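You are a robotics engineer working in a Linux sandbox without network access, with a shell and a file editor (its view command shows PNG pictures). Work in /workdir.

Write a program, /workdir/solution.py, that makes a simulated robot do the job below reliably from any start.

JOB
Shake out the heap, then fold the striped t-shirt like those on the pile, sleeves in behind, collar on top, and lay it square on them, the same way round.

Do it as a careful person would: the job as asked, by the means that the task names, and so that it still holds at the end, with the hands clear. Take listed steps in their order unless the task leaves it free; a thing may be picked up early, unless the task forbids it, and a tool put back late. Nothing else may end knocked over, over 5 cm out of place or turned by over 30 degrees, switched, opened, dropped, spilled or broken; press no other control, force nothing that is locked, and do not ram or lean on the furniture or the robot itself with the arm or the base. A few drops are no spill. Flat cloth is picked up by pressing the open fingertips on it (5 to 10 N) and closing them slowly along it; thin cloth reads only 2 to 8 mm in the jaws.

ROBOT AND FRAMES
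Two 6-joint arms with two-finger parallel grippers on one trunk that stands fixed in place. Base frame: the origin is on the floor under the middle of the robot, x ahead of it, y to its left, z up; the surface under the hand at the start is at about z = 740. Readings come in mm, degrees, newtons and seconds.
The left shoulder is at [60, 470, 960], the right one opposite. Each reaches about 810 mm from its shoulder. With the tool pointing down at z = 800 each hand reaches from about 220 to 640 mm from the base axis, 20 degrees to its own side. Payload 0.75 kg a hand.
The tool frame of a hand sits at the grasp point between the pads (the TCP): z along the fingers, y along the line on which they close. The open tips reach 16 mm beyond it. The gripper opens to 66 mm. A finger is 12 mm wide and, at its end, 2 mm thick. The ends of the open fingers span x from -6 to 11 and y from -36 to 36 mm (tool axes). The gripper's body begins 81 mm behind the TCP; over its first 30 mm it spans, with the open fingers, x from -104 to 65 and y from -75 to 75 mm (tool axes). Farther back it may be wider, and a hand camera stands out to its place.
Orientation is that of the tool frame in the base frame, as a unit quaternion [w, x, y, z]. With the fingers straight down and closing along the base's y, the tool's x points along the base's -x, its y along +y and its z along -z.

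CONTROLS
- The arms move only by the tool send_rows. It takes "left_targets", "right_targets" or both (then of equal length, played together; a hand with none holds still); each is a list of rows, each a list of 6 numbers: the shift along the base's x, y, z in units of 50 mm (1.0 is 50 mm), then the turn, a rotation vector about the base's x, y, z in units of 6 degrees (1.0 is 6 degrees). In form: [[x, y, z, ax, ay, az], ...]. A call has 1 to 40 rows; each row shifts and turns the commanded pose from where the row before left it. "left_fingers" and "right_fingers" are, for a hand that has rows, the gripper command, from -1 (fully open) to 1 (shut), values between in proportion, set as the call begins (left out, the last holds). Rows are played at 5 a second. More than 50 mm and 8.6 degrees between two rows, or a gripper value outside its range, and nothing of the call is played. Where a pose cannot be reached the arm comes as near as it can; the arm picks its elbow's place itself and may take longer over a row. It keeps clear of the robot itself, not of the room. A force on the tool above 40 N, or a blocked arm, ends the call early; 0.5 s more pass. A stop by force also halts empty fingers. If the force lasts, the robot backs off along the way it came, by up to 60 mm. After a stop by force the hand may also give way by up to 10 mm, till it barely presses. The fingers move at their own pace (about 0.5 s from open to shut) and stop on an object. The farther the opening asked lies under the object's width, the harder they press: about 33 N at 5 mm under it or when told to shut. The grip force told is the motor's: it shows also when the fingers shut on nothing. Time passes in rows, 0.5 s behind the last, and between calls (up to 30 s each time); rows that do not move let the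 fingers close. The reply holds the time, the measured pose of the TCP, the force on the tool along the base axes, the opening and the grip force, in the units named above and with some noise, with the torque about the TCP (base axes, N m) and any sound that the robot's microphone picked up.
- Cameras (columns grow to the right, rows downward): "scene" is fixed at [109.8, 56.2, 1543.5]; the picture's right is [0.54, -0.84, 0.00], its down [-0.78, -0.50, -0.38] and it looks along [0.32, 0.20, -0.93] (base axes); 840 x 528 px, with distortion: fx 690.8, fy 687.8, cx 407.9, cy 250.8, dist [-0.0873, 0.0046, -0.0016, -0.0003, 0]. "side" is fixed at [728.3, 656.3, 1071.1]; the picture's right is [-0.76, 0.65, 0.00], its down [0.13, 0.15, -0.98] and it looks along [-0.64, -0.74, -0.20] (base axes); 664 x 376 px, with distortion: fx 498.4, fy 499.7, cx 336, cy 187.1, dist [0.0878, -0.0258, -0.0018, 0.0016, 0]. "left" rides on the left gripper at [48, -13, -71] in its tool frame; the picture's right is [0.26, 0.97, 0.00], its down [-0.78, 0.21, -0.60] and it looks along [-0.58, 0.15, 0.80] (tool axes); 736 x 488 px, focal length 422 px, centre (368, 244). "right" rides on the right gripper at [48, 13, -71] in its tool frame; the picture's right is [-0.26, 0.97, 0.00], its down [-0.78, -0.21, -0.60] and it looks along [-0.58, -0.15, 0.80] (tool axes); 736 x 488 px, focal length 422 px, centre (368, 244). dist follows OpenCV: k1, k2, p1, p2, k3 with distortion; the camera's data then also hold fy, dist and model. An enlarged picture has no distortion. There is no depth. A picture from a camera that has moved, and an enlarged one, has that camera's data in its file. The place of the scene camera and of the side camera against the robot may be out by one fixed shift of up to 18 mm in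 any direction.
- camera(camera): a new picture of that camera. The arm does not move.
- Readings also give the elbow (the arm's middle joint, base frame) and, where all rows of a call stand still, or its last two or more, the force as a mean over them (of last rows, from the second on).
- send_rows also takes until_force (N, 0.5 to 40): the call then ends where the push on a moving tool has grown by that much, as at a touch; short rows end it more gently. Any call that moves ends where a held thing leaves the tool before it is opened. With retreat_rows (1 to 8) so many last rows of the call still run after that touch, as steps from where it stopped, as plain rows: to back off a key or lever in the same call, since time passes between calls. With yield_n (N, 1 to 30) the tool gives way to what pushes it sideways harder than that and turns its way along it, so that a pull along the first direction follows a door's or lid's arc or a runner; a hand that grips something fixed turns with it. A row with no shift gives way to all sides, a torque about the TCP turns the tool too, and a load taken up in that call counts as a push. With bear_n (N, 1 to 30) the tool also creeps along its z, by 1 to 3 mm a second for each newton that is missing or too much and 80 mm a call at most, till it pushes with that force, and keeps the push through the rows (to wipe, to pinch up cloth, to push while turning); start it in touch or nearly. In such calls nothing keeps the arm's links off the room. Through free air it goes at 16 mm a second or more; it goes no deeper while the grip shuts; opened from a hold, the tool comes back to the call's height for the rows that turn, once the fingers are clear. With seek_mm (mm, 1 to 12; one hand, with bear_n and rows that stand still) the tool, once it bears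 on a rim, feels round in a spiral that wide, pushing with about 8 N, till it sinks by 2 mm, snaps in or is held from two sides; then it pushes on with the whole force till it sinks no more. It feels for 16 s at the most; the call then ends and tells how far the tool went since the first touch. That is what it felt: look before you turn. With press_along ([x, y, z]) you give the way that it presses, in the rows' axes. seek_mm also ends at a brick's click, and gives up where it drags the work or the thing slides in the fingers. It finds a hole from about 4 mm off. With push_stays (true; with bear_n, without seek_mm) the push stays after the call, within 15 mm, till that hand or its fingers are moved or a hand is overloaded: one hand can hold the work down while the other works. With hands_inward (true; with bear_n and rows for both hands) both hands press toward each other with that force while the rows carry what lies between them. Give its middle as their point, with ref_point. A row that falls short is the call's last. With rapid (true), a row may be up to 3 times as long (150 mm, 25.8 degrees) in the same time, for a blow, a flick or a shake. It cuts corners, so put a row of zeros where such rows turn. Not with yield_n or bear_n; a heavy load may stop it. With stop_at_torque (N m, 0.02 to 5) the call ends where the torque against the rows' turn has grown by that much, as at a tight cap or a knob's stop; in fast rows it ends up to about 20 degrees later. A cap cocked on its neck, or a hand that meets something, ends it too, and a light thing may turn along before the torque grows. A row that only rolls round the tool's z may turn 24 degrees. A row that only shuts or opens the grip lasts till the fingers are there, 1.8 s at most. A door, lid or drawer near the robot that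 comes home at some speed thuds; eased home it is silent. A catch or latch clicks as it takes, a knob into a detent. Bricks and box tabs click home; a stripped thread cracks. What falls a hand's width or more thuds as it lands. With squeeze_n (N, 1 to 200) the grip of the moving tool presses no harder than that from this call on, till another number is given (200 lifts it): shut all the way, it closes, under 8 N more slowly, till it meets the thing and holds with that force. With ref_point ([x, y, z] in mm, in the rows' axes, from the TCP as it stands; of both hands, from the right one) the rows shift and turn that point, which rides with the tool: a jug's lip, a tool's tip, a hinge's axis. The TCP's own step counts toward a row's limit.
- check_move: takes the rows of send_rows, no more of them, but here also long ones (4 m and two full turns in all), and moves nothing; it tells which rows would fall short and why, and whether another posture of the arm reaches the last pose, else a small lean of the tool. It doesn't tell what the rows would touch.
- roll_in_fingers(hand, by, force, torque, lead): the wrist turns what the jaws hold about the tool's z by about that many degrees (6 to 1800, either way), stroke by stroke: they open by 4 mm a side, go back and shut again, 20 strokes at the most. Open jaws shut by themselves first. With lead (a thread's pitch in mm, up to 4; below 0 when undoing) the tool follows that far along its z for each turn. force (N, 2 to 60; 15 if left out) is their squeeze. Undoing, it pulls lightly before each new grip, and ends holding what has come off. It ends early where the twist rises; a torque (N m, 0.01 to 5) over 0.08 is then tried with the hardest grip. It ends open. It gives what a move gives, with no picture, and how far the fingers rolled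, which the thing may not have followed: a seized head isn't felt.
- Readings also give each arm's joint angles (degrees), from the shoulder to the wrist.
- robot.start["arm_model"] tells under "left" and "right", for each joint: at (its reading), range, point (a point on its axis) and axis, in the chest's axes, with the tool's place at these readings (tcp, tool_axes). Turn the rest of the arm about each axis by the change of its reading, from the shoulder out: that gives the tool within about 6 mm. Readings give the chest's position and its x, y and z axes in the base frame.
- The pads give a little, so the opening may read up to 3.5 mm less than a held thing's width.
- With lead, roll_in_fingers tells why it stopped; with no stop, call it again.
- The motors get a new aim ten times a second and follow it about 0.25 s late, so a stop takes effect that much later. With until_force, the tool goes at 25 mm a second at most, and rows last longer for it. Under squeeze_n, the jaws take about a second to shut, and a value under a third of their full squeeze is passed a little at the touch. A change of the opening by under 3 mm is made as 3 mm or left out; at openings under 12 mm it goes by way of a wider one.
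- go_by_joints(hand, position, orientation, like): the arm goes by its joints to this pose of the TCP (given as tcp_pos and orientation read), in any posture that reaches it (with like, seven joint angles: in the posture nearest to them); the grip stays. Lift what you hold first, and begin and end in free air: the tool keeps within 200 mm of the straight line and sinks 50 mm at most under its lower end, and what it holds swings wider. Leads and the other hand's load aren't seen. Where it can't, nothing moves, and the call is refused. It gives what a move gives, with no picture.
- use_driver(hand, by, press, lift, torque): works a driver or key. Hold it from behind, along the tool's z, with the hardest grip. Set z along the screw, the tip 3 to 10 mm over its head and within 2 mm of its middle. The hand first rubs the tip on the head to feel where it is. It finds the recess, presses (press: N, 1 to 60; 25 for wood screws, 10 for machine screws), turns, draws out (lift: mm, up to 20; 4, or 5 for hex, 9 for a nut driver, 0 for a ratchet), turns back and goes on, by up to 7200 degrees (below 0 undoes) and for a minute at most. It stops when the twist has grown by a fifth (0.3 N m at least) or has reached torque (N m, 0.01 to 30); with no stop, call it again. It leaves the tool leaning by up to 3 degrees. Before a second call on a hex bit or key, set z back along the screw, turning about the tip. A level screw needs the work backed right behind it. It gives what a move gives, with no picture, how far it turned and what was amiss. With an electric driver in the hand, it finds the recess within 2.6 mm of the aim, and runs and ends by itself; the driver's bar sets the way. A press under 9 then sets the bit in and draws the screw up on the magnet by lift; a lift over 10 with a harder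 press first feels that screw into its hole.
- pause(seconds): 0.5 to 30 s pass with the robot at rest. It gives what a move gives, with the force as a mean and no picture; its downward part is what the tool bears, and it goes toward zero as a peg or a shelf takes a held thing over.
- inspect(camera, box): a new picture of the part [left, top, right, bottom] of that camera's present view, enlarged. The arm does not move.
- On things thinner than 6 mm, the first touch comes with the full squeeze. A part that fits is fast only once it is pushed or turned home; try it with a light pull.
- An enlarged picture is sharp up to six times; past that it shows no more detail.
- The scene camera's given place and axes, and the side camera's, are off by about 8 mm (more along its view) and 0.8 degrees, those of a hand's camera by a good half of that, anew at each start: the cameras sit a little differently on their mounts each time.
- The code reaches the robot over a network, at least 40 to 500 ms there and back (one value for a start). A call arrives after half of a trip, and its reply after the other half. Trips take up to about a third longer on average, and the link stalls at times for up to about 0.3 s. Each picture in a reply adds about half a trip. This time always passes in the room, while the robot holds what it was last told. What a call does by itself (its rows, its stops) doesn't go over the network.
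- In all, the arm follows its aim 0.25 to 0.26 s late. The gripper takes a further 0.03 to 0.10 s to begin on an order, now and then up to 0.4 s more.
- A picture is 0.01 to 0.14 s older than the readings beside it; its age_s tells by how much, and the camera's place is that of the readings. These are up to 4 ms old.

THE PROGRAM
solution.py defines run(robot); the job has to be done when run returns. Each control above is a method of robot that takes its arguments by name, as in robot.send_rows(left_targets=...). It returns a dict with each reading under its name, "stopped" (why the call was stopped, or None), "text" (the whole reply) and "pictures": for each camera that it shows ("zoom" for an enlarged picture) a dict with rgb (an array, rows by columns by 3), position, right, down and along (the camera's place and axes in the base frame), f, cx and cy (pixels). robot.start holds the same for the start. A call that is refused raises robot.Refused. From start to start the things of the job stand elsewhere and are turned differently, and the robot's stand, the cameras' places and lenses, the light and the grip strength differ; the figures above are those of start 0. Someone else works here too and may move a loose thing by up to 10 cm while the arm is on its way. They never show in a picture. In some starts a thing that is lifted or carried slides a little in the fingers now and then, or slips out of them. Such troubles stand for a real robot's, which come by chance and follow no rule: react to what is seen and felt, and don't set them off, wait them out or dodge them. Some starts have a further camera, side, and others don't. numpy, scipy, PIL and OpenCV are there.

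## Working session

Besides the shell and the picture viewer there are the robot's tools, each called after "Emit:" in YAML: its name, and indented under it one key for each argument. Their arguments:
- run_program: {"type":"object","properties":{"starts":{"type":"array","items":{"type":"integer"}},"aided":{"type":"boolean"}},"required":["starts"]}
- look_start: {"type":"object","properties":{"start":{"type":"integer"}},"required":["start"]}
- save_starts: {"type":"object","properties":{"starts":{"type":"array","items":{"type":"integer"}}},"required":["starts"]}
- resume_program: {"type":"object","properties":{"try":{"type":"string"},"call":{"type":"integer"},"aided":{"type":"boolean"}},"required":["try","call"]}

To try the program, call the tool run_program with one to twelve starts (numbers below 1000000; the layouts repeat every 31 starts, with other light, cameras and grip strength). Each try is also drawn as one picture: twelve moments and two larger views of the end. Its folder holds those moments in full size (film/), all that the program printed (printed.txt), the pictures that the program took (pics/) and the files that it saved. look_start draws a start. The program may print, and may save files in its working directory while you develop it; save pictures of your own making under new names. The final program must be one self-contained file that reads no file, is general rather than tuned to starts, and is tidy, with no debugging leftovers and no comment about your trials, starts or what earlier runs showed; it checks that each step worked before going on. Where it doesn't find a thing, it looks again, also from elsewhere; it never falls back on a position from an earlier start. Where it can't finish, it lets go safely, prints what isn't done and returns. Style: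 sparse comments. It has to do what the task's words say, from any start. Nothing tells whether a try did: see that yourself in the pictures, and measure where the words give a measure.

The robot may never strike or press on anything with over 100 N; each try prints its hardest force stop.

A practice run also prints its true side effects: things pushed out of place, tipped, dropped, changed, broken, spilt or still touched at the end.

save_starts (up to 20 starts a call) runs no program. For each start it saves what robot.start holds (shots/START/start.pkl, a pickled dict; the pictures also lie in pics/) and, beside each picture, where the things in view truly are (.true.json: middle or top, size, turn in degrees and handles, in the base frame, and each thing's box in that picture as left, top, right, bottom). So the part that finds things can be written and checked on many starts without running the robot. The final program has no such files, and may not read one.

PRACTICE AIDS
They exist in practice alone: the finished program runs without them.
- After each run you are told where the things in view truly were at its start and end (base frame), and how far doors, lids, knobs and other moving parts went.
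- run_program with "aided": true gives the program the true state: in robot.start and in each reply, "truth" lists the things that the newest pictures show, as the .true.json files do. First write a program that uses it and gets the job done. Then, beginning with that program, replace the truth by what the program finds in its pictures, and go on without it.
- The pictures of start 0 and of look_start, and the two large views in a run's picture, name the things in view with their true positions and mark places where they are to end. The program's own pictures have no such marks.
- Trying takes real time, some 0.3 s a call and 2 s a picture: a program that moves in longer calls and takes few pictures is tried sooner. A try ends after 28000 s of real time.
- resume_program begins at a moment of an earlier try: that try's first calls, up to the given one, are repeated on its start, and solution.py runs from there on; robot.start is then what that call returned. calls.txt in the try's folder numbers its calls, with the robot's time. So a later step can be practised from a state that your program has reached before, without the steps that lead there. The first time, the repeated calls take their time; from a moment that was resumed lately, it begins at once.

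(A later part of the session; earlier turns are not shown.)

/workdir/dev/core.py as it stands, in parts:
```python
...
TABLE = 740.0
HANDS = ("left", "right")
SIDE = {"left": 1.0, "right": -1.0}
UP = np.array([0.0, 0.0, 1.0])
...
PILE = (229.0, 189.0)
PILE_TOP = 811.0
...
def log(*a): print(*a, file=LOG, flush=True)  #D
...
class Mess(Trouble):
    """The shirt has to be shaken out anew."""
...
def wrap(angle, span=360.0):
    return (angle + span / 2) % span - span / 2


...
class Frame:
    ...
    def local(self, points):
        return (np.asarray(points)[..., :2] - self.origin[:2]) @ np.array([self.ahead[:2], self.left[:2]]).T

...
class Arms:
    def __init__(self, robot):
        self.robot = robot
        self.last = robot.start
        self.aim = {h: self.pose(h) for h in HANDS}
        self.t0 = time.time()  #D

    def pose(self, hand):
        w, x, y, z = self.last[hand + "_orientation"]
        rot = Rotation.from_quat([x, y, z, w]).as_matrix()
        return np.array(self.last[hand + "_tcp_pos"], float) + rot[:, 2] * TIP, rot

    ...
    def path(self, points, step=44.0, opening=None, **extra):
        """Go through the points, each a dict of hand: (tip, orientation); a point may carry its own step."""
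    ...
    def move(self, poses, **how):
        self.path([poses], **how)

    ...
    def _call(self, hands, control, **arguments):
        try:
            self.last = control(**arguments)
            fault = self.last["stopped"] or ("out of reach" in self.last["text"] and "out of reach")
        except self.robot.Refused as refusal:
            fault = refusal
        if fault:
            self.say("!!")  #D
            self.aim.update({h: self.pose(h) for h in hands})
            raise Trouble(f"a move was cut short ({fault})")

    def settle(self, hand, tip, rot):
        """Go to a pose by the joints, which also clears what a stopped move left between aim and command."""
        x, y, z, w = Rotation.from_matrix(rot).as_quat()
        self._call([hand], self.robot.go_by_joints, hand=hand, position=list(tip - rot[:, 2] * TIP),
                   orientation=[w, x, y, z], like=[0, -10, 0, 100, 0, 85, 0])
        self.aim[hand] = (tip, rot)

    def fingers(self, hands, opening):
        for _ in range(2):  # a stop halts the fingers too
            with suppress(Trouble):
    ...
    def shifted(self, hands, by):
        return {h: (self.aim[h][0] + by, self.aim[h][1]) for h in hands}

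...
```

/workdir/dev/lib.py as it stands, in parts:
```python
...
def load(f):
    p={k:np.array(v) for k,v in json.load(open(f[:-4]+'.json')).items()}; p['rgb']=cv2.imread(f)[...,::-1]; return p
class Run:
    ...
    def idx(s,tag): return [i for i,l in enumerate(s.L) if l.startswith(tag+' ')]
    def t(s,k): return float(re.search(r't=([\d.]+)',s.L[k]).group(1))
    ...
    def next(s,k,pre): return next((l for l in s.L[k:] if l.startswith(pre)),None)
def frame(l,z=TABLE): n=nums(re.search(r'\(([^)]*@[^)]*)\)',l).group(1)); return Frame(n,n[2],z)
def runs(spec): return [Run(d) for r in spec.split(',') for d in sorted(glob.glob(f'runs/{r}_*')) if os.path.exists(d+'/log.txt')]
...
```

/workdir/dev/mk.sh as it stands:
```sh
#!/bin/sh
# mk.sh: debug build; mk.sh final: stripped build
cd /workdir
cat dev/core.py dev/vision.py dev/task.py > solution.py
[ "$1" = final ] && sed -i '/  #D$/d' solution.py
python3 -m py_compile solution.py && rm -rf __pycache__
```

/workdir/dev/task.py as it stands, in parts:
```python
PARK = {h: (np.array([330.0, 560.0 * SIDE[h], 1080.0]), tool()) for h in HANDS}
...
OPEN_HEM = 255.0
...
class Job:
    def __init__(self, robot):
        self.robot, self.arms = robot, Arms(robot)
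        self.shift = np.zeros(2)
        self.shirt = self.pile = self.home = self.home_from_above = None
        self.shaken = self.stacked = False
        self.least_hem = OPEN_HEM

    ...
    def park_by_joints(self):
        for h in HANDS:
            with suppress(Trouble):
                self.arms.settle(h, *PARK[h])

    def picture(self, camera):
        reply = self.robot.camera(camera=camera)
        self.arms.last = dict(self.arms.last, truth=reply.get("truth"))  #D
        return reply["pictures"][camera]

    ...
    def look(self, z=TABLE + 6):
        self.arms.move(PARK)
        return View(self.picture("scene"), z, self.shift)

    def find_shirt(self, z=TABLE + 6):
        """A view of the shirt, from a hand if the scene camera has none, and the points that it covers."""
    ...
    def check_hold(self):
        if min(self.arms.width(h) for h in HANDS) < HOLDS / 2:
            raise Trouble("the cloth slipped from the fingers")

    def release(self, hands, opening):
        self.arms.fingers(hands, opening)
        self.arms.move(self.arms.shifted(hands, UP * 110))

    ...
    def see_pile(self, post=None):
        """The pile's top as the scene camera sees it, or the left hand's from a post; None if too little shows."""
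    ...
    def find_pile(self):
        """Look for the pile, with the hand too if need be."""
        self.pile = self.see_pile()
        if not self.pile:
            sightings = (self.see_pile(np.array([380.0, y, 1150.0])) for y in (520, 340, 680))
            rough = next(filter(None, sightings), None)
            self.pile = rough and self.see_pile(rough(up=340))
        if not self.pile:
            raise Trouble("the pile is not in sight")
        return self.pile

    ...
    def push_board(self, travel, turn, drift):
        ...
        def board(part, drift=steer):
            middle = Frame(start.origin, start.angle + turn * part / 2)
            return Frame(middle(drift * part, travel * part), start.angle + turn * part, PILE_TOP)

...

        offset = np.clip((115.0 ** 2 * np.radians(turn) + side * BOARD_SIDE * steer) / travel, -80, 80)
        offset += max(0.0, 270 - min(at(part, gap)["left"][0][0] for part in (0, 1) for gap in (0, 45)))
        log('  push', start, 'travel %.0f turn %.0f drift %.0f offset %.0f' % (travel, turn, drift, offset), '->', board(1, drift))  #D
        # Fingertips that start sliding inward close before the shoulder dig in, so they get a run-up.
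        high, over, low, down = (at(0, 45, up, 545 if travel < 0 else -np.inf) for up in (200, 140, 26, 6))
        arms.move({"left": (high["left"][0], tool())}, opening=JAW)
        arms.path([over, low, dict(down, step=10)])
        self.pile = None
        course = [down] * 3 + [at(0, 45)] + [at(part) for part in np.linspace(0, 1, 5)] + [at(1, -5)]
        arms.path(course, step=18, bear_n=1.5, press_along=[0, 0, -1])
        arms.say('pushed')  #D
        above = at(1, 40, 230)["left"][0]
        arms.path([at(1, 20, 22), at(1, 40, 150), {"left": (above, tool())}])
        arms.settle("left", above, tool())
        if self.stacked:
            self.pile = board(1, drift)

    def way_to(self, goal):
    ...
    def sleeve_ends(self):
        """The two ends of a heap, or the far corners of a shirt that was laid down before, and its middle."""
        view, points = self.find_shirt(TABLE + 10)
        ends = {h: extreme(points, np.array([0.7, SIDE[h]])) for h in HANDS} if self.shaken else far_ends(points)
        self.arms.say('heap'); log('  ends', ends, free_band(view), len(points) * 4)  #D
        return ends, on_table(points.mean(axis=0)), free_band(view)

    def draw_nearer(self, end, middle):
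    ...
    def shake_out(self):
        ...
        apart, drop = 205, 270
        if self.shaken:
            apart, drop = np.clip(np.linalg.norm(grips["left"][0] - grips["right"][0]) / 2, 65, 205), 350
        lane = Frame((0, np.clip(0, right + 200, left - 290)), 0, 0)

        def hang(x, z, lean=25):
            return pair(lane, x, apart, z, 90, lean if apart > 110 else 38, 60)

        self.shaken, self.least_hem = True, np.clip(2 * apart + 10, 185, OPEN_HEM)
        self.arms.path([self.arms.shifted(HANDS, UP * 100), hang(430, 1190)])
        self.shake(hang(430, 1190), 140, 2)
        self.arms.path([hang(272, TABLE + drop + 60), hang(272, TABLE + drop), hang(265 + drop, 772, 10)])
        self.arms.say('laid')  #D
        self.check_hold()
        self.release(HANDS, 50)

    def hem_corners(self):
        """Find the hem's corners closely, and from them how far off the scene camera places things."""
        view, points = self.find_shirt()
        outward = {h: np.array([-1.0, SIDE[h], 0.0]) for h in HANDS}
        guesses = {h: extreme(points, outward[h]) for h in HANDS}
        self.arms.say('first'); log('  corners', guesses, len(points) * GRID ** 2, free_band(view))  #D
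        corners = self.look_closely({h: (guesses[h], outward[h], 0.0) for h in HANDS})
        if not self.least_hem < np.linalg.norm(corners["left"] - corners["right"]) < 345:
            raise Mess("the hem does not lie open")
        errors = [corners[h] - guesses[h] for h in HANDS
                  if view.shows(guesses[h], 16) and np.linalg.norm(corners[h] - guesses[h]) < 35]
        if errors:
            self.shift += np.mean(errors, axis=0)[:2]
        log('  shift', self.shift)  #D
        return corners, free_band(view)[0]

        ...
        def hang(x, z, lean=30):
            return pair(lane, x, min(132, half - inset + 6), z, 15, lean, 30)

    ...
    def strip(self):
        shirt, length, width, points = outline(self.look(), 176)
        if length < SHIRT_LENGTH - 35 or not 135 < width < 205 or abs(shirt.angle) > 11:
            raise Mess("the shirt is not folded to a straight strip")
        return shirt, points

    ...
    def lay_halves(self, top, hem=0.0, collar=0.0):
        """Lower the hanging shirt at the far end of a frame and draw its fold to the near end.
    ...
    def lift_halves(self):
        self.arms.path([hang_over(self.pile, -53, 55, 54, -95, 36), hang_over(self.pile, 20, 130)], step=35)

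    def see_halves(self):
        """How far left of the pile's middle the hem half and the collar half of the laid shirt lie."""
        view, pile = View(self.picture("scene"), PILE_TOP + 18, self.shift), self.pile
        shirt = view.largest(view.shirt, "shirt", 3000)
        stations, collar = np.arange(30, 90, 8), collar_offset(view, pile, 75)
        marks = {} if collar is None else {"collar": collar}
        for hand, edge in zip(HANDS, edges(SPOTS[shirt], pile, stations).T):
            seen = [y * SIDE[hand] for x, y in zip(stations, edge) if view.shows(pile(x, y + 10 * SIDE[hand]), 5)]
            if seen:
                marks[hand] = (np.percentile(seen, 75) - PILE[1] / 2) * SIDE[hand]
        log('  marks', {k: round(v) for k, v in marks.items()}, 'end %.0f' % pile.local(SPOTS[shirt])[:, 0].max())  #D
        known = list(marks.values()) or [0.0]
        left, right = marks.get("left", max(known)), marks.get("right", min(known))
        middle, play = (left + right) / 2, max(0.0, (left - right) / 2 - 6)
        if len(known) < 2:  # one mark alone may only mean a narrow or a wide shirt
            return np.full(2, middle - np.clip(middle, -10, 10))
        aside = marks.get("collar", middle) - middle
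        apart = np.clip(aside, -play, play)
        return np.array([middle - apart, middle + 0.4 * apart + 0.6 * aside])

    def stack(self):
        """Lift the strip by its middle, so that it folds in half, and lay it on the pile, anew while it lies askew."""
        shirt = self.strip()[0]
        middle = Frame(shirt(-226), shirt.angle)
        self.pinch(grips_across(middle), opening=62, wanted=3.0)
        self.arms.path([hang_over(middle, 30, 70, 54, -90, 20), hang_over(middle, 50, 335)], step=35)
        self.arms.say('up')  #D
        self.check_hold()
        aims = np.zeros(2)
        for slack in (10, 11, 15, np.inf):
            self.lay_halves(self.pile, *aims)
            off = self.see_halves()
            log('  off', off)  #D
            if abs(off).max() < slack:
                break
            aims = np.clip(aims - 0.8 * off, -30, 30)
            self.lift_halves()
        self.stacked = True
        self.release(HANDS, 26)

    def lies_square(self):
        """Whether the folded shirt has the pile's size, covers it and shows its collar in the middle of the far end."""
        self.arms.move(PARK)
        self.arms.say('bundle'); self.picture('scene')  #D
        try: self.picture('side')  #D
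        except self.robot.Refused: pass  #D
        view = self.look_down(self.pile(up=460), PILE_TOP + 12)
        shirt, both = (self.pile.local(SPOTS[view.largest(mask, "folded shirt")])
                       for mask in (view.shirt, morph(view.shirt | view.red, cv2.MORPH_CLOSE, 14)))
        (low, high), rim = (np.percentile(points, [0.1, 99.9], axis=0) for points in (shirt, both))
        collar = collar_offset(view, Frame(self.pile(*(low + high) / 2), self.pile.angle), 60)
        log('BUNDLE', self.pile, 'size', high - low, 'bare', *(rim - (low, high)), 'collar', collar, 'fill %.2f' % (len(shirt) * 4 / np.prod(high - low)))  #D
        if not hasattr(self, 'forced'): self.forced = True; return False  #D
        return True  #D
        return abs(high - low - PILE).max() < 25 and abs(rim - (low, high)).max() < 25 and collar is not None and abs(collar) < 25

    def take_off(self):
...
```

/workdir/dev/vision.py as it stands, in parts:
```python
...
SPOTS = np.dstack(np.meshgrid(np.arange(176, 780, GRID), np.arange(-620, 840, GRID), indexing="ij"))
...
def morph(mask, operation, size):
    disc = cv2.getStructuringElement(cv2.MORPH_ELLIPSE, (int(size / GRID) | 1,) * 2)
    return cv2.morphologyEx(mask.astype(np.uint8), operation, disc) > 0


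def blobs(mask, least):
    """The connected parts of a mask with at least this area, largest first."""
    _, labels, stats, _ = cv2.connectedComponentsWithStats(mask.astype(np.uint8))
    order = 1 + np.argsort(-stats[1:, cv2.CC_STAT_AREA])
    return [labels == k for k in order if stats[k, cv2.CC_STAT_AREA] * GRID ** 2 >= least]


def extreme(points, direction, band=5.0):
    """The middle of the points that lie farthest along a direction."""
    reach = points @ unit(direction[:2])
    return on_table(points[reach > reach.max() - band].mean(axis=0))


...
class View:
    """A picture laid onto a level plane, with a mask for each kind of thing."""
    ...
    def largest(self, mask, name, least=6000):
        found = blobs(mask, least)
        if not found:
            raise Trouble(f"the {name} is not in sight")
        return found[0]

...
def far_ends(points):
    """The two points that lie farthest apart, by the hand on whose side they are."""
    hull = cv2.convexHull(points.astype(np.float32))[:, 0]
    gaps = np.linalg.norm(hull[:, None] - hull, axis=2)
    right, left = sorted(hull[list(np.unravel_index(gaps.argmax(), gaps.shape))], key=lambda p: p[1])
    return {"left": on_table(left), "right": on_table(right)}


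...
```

View /workdir/view/m.jpg

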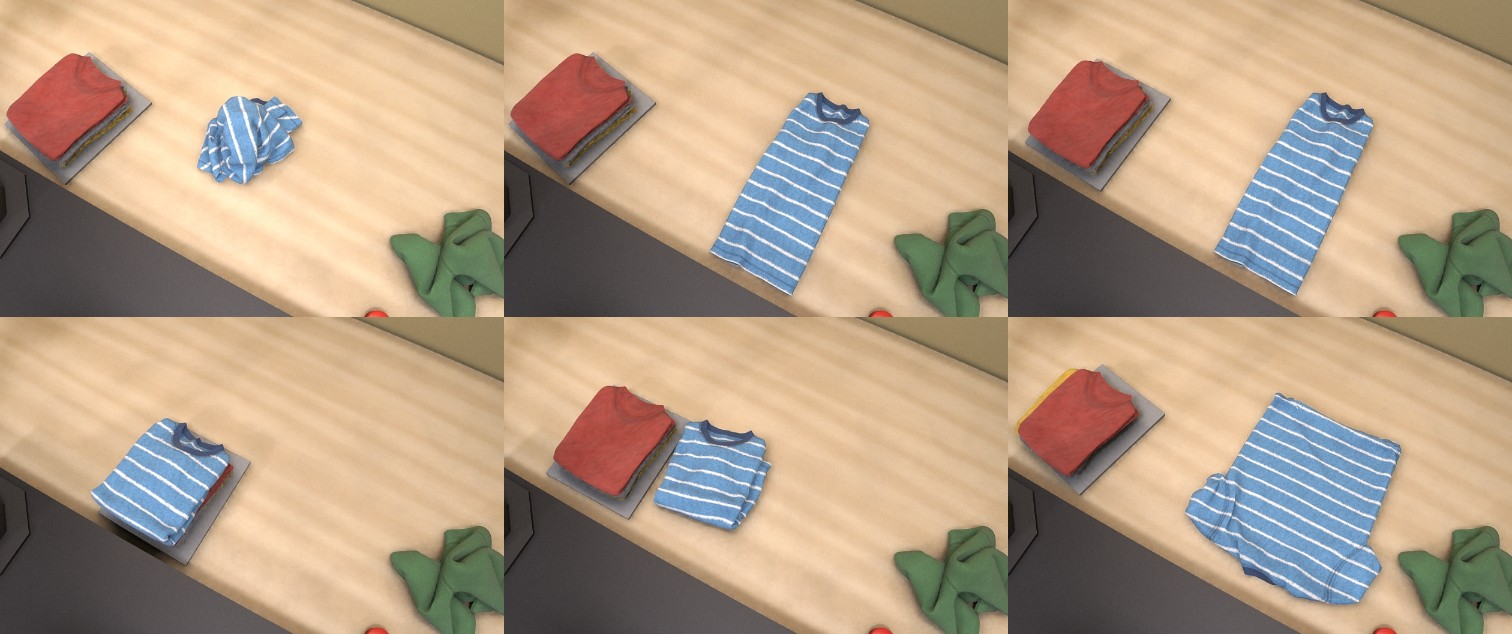

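```bash
cd /workdir; for d in runs/02[6-9]* runs/03*; do awk -v d=${d#runs/} '/^BUNDLE|^bundle /{exit} /^TROUBLE/{print d, substr($0,9,110); n++; if(n>=2) exit}' $d/log.txt; done; echo; echo "stops inside pinch etc:"; for d in runs/029* runs/03*; do awk -v d=${d#runs/} '/^BUNDLE|^bundle /{exit} /^!!/{getline; print d, substr($0,1,120)}' $d/log.txt; done | head -20
```

```text
026_start136 fold_side the fingers did not catch the cloth
026_start136 fetch_pile a move was cut short (stopped in row 8 (left hand): the force on the tool passed its limit at 40 N 
026_start143 spread the hem does not lie open
026_start143 spread the hem does not lie open
026_start34 shake_out a move was cut short (stopped in row 6 (left hand): the force on the tool passed its limit at 40 N (
026_start34 stack the shirt is not folded to a straight strip
027_start125 fetch_pile a move was cut short (stopped in row 16 (left hand): the force on the tool passed its limit at 40 N
027_start138 fetch_pile a move was cut short (stopped in row 14 (left hand): the force on the tool passed its limit at 40 N
027_start138 fetch_pile a move was cut short (stopped in row 14 (left hand): the force on the tool passed its limit at 40 N
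027_start139 fetch_pile a move was cut short (stopped in row 15 (left hand): the force on the tool passed its limit at 40 N
027_start143 fetch_pile a move was cut short (stopped in row 15 (left hand): the force on the tool passed its limit at 53 N
027_start143 fetch_pile a move was cut short (stopped in row 14 (left hand): the force on the tool passed its limit at 61 N
027_start150 fetch_pile the shirt is not folded to a straight strip
027_start150 fetch_pile the shirt is not folded to a straight strip
027_start23 fetch_pile a move was cut short (stopped in row 15 (left hand): the force on the tool passed its limit at 48 N
027_start23 fetch_pile a move was cut short (stopped in row 14 (left hand): the force on the tool passed its limit at 45 N
027_start33 fetch_pile a move was cut short (stopped in row 13 (left hand): the force on the tool passed its limit at 41 N
027_start33 fetch_pile a move was cut short (stopped in row 13 (left hand): the force on the tool passed its limit at 40 N
027_start34 shake_out a move was cut short (stopped in row 6 (left hand): the force on the tool passed its limit at 40 N (
027_start47 fetch_pile a move was cut short (stopped in row 17 (left hand): the force on the tool passed its limit at 44 N
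027_start47 fetch_pile a move was cut short (stopped in row 13 (left hand): the force on the tool passed its limit at 40 N
027_start58 fetch_pile the shirt is not folded to a straight strip
027_start58 fetch_pile the shirt is not folded to a straight strip
029_start151 stack a move was cut short (out of reach)
029_start151 stack the shirt is not in sight
029_start153 shake_out a move was cut short (stopped in row 6 (left hand): the force on the tool passed its limit at 40 N (
029_start154 fetch_pile a move was cut short (stopped in row 22 (left hand): the force on the tool passed its limit at 40 N
029_start156 fetch_pile a move was cut short (stopped in row 18 (left hand): the force on the tool passed its limit at 40 N
029_start159 spread the hem does not lie open
029_start159 spread the hem does not lie open
029_start162 shake_out a move was cut short (stopped in row 1 (left hand): the force on the tool passed its limit at 40 N (
029_start162 shake_out a move was cut short (stopped in row 6 (left hand): the force on the tool passed its limit at 40 N (
030_start181 make_room a move was cut short (stopped in row 14 (right hand): the arm was blocked; the commanded pose is now
030_start181 shake_out a move was cut short (stopped in row 5 (right hand): the force on the tool passed its limit at 40 N 
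030_start183 stack a move was cut short (out of reach)
030_start185 fetch_pile a move was cut short (stopped in row 24 (left hand): the force on the tool passed its limit at 40 N
030_start190 shake_out a move was cut short (out of reach)
030_start190 shake_out a move was cut short (stopped in row 6 (right hand): the force on the tool passed its limit at 40 N 
031_start205 fetch_pile a move was cut short (stopped in row 24 (left hand): the force on the tool passed its limit at 40 N
031_start217 stack a move was cut short (out of reach)
031_start217 stack the shirt is not folded to a straight strip
031_start221 shake_out a move was cut short (stopped in row 4 (right hand): the held thing left the tool; the commanded pos
031_start221 spread the hem does not lie open
031_start224 stack the shirt is not in sight
031_start224 stack the shirt is not in sight

stops inside pinch etc:
029_start151     ['right hand out of reach, approached as far as the arm can: row 12 (row 12: the arm is stretched; short by 8.0 mm a
029_start151     ['right hand out of reach, approached as far as the arm can: row 1 (row 1: the arm is stretched; short by 36.0 mm an
029_start151     ['right hand out of reach, approached as far as the arm can: row 1 (row 1: the arm is stretched; short by 1.0 mm and
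029_start153     ['stopped in row 6 (left hand): the force on the tool passed its limit at 40 N (the readings are from after the stop
029_start154     ['stopped in row 22 (left hand): the force on the tool passed its limit at 40 N (the readings are from after the sto
029_start156     ['stopped in row 18 (left hand): the force on the tool passed its limit at 40 N (the readings are from after the sto
029_start162     ['stopped in row 1 (left hand): the force on the tool passed its limit at 40 N (the readings are from after the stop
029_start162     ['stopped in row 6 (left hand): the force on the tool passed its limit at 40 N (the readings are from after the stop
029_start162     ['stopped in row 1 (left hand): the force on the tool passed its limit at 40 N (the readings are from after the stop
030_start181     ['stopped in row 14 (right hand): the arm was blocked; the commanded pose is now the measured one']
030_start181     ['right hand out of reach, approached as far as the arm can: row 1 (row 1: joint 3, 5 at its end (1 is at the should
030_start181     ['right hand out of reach, approached as far as the arm can: row 1 (row 1: joint 3, 5 at its end (1 is at the should
030_start181     ['stopped in row 5 (right hand): the force on the tool passed its limit at 40 N (the readings are from after the sto
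030_start181     ["right hand out of reach, approached as far as the arm can: row 3 (row 3: the arm can't take that pose from this po
030_start183     ["left hand out of reach, approached as far as the arm can: row 1 (row 1: the arm can't take that pose from this pos
030_start185     ['stopped in row 24 (left hand): the force on the tool passed its limit at 40 N (the readings are from after the sto
030_start190     ["right hand out of reach, approached as far as the arm can: row 2 (row 2: the arm can't take that pose from this po
030_start190     ['stopped in row 6 (right hand): the force on the tool passed its limit at 40 N (the readings are from after the sto
030_start190     ["right hand out of reach, approached as far as the arm can: row 6 (row 6: the arm can't take that pose from this po
030_start190     ['stopped in row 5 (right hand): the force on the tool passed its limit at 40 N (the readings are from after the sto
```

```bash
cd /workdir; cp dev/task.py dev/task_031.py; python3 - <<'E'
exec(open('dev/lib.py').read())
tiles=[]
for r in runs('031'):
    for k in r.idx('bundle'):
        f=next((f for f,t in r.T.items() if f.endswith('left.png') and t>r.t(k)),None)
        B=r.next(k,'BUNDLE'); 
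        if not B: continue
        pile=frame(B,PILE_TOP); p=load(f); v=View(p,PILE_TOP+12,(50,0))
        blue=v.tint[...,1]
        m0=v.largest(v.shirt,'s'); 
        m=v.largest(morph(morph(m0&(blue>0.75),cv2.MORPH_OPEN,4),cv2.MORPH_CLOSE,20),'s')
        out=[]
        for mm in (m0,m):
            loc=pile.local(SPOTS[mm]); lo,hi=np.percentile(loc,[0.1,99.9],axis=0); 
            (c,(a,b),ang)=cv2.minAreaRect(loc.astype('f4')); ang=wrap(ang,90); 
            out.append(f"{hi-lo} fill {len(loc)*4/np.prod(hi-lo):.2f} rect {max(a,b):.0f}x{min(a,b):.0f} @{ang:.0f}")
        print(r.name,*out,'blue',np.round(np.percentile(blue[m0],[10,25,50])*100))
E
```

```text
031 200 [234. 197.] fill 0.87 rect 234x194 @4 [230. 194.] fill 0.86 rect 226x192 @6 blue [43. 71. 85.]
031 200 [228. 200.] fill 0.91 rect 230x202 @2 [222. 197.] fill 0.91 rect 226x198 @2 blue [44. 72. 85.]
031 201 [229. 198.] fill 0.88 rect 230x192 @-5 [221. 195.] fill 0.88 rect 223x188 @-5 blue [45. 70. 85.]
031 201 [229. 187.] fill 0.92 rect 228x190 @-5 [226. 184.] fill 0.88 rect 228x184 @-2 blue [44. 71. 85.]
031 204 [218. 184.] fill 0.87 rect 223x186 @-6 [214. 180.] fill 0.86 rect 217x182 @-8 blue [44. 68. 84.]
031 204 [211. 182.] fill 0.92 rect 213x185 @-3 [203. 180.] fill 0.92 rect 208x181 @0 blue [43. 68. 86.]
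031 205 [229. 188.] fill 0.91 rect 232x186 @-3 [222. 184.] fill 0.86 rect 226x182 @-3 blue [42. 69. 81.]
031 209 [218. 197.] fill 0.91 rect 221x203 @1 [211. 195.] fill 0.86 rect 214x201 @-1 blue [42. 69. 83.]
031 209 [255. 203.] fill 0.80 rect 254x208 @5 [253. 200.] fill 0.79 rect 252x205 @5 blue [42. 70. 83.]
031 210 [222. 206.] fill 0.89 rect 229x200 @-5 [156. 198.] fill 0.89 rect 197x161 @-4 blue [38. 63. 75.]
031 210 [234. 209.] fill 0.88 rect 237x200 @-6 [163. 192.] fill 0.86 rect 191x160 @-6 blue [37. 63. 74.]
031 212 [231. 209.] fill 0.84 rect 226x214 @7 [229. 206.] fill 0.81 rect 224x211 @7 blue [45. 72. 86.]
031 213 [213. 186.] fill 0.89 rect 218x189 @-3 [206. 183.] fill 0.82 rect 210x185 @-2 blue [42. 67. 79.]
031 213 [209. 190.] fill 0.89 rect 210x190 @-5 [200. 186.] fill 0.77 rect 197x186 @-4 blue [41. 65. 79.]
031 220 [240. 191.] fill 0.92 rect 244x193 @1 [229. 189.] fill 0.92 rect 240x191 @0 blue [46. 71. 88.]
031 220 [230. 198.] fill 0.89 rect 235x195 @-3 [222. 194.] fill 0.90 rect 226x191 @-3 blue [46. 74. 87.]
```

```bash
cd /workdir; python3 - <<'E'
import re
c=open('dev/core.py').read()
c=c.replace("""        self.aim = {h: self.pose(h) for h in HANDS}
        self.t0""","""        self.aim = {h: self.pose(h) for h in HANDS}
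        self.adrift = set()
        self.t0""")
c=c.replace("""            self.aim.update({h: self.pose(h) for h in hands})
""","""            self.aim.update({h: self.pose(h) for h in hands})
            self.adrift.update(hands)
""")
c=c.replace("""        self.aim[hand] = (tip, rot)

    def fingers""","""        self.aim[hand] = (tip, rot)
        self.adrift.discard(hand)

    def fingers""")
open('dev/core.py','w').write(c)
t=open('dev/task.py').read()
def rep(a,b):
    global t
    assert t.count(a)==1,(t.count(a),a)
    t=t.replace(a,b)
rep("""        self.arms.move(PARK)
        return View(self.picture("scene"), z, self.shift)""","""        self.arms.move(PARK)
        if self.arms.adrift:
            self.park_by_joints()
        return View(self.picture("scene"), z, self.shift)""")
rep("""        self.shaken, self.least_hem = True, np.clip(2 * apart + 10, 185, OPEN_HEM)
        self.arms.path([self.arms.shifted(HANDS, UP * 100), hang(430, 1190)])
""","""        self.arms.move(self.arms.shifted(HANDS, UP * 100))
        self.check_hold()
        self.shaken, self.least_hem = True, np.clip(2 * apart + 10, 185, OPEN_HEM)
        self.arms.move(hang(430, 1190))
""")
rep("""        shirt = view.largest(view.shirt, "shirt", 3000)
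        stations,""","""        shirt = next(iter(blobs(view.shirt, 3000)), view.shirt & False)
        stations,""")
rep("""'end %.0f' % pile.local(SPOTS[shirt])[:, 0].max())  #D""","""'end %.0f' % pile.local(SPOTS[shirt])[:, 0].max(initial=0))  #D""")
rep("""        if not hasattr(self, 'forced'): self.forced = True; return False  #D
        return True  #D
""","")
rep("""        aims = np.zeros(2)
        for slack in (10, 11, 15, np.inf):
            self.lay_halves(self.pile, *aims)
            off = self.see_halves()
            log('  off', off)  #D
            if abs(off).max() < slack:
                break
            aims = np.clip(aims - 0.8 * off, -30, 30)
            self.lift_halves()
        self.stacked = True
        self.release(HANDS, 26)
""","""        try:
            self.lay_square()
        finally:
            self.stacked = self.arms.aim["left"][0][2] < TABLE + 120
        self.release(HANDS, 26)
""")
rep('''    def stack(self):
        """Lift the strip by its middle, so that it folds in half, and lay it on the pile, anew while it lies askew."""
        shirt = self.strip()[0]
''','''    def lay_square(self):
        """Lay the hanging shirt on the pile, anew while it lies askew."""
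        aims = np.zeros(2)
        for slack in (10, 11, 15, np.inf):
            self.lay_halves(self.pile, *aims)
            off = self.see_halves()
            log('  off', off)  #D
            if abs(off).max() < slack:
                return
            aims = np.clip(aims - 0.8 * off, -30, 30)
            self.lift_halves()

    def stack(self):
        """Lift the strip by its middle, so that it folds in half, and lay it on the pile."""
        if self.stacked:
            return
        shirt = self.strip()[0]
''')
rep("self.shirt = self.pile = self.home =","self.shirt = self.pile = self.pushed_to = self.home =")
rep("""        self.pile = None
        course =""","""        self.pile = self.pushed_to = None
        course =""")
rep("""        if self.stacked:
            self.pile = board(1, drift)
""","""        self.pushed_to = board(1, drift)
        if self.stacked:
            self.pile = self.pushed_to
""")
rep("""            self.pile = rough and self.see_pile(rough(up=340))
""","""            self.pile = rough and self.see_pile(rough(up=340))
            if self.pile and self.pushed_to:  # sideways, the fingertips knew better than the hand's camera
                self.pile.origin[1] += np.clip(self.pushed_to.origin[1] - self.pile.origin[1], -30, 30)
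""")
rep("""        guesses = {h: extreme(points, outward[h]) for h in HANDS}
""","""        guesses = {h: extreme(points, outward[h]) for h in HANDS}
        if np.linalg.norm(guesses["left"] - guesses["right"]) < 170:
            raise Mess("the hem does not lie open")
""")
rep("""        ends = {h: extreme(points, np.array([0.7, SIDE[h]])) for h in HANDS} if self.shaken else far_ends(points)
""","""        ends = {h: extreme(points, np.array([0.7, SIDE[h]])) for h in HANDS}
        if not self.shaken or np.linalg.norm(ends["left"] - ends["right"]) < 165:
            ends = far_ends(points)
""")
rep("""        return abs(high - low - PILE).max() < 25 and abs(rim - (low, high)).max() < 25 and collar is not None and abs(collar) < 25
""","""        return collar is not None and max(abs(collar), *abs(high - low - PILE), *abs(rim - (low, high)).flat) < 26
""")
open('dev/task.py','w').write(t)
E
dev/mk.sh; python3 dev/fake2.py 0 1 4 2>&1 | cut -c1-200 | head -20; grep -n "BUNDLE\|  ends" runs/031_start2{00,01,04,10,13,20}/log.txt | grep ends | sed 's/array//g' | cut -c1-150
```

```text
0 calls 74 t 186 (392,506 @6.0) [(393,478 @5.5), (355,214 @-3.4), (399,472 @2.6), (404,506 @7.4)]
1 calls 70 t 172 (331,319 @-22.0) [(325,385 @-7.8), (340,213 @-0.7), (326,314 @-19.3)]
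4 calls 90 t 228 (388,488 @-16.0) [(385,442 @-0.8), (353,213 @-1.8), (387,435 @2.6), (385,487 @-21.4), (399,533 @-17.2), (369,477 @-13.2)]
runs/031_start200/log.txt:3:  ends {'left': ([346., 210., 740.]), 'right': ([542.,  62., 740.])} (np.float64(-206.0), np.float64(454.0)) 29456
runs/031_start200/log.txt:68:  ends {'left': ([474.,  27., 740.]), 'right': ([ 486., -158.,  740.])} (np.float64(-184.0), np.float64(304.0)) 36220
runs/031_start200/log.txt:87:  ends {'left': ([501., 148., 740.]), 'right': ([ 536., -126.,  740.])} (np.float64(-186.0), np.float64(304.0)) 96140
runs/031_start201/log.txt:3:  ends {'left': ([420., 246., 740.]), 'right': ([484.,   8., 740.])} (np.float64(-150.0), np.float64(476.0)) 28404
runs/031_start201/log.txt:67:  ends {'left': ([499.,  37., 740.]), 'right': ([ 454., -150.,  740.])} (np.float64(-160.0), np.float64(306.0)) 39516
runs/031_start201/log.txt:87:  ends {'left': ([592., 173., 740.]), 'right': ([ 464., -126.,  740.])} (np.float64(-144.0), np.float64(308.0)) 90320
runs/031_start204/log.txt:3:  ends {'left': ([394., 222., 740.]), 'right': ([544.,  28., 740.])} (np.float64(-238.0), np.float64(398.0)) 29624
runs/031_start204/log.txt:71:  ends {'left': ([496.,  16., 740.]), 'right': ([ 458., -162.,  740.])} (np.float64(-242.0), np.float64(292.0)) 34472
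runs/031_start204/log.txt:81:  ends {'left': ([493.,  40., 740.]), 'right': ([ 475., -151.,  740.])} (np.float64(-242.0), np.float64(290.0)) 37076
runs/031_start204/log.txt:100:  ends {'left': ([581., 132., 740.]), 'right': ([ 530., -178.,  740.])} (np.float64(-240.0), np.float64(292.0)) 115780
runs/031_start210/log.txt:7:  ends {'left': ([418., -60., 740.]), 'right': ([ 536., -272.,  740.])} (np.float64(-444.0), np.float64(308.0)) 26600
runs/031_start210/log.txt:67:  ends {'left': ([483.,  48., 740.]), 'right': ([ 500., -146.,  740.])} (np.float64(-436.0), np.float64(316.0)) 40720
runs/031_start210/log.txt:86:  ends {'left': ([383., 102., 740.]), 'right': ([ 388., -132.,  740.])} (np.float64(-442.0), np.float64(308.0)) 47024
runs/031_start213/log.txt:7:  ends {'left': ([394., 100., 740.]), 'right': ([ 480., -128.,  740.])} (np.float64(-308.0), np.float64(412.0)) 29564
runs/031_start213/log.txt:70:  ends {'left': ([494.,   9., 740.]), 'right': ([ 485., -172.,  740.])} (np.float64(-292.0), np.float64(310.0)) 35436
runs/031_start213/log.txt:89:  ends {'left': ([543., 162., 740.]), 'right': ([ 562., -138.,  740.])} (np.float64(-290.0), np.float64(312.0)) 110348
runs/031_start220/log.txt:12:  ends {'left': ([384., -52., 740.]), 'right': ([ 504., -262.,  740.])} (np.float64(-440.0), np.float64(400.0)) 28028
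runs/031_start220/log.txt:74:  ends {'left': ([484.,  72., 740.]), 'right': ([ 441., -147.,  740.])} (np.float64(-430.0), np.float64(298.0)) 44096
```

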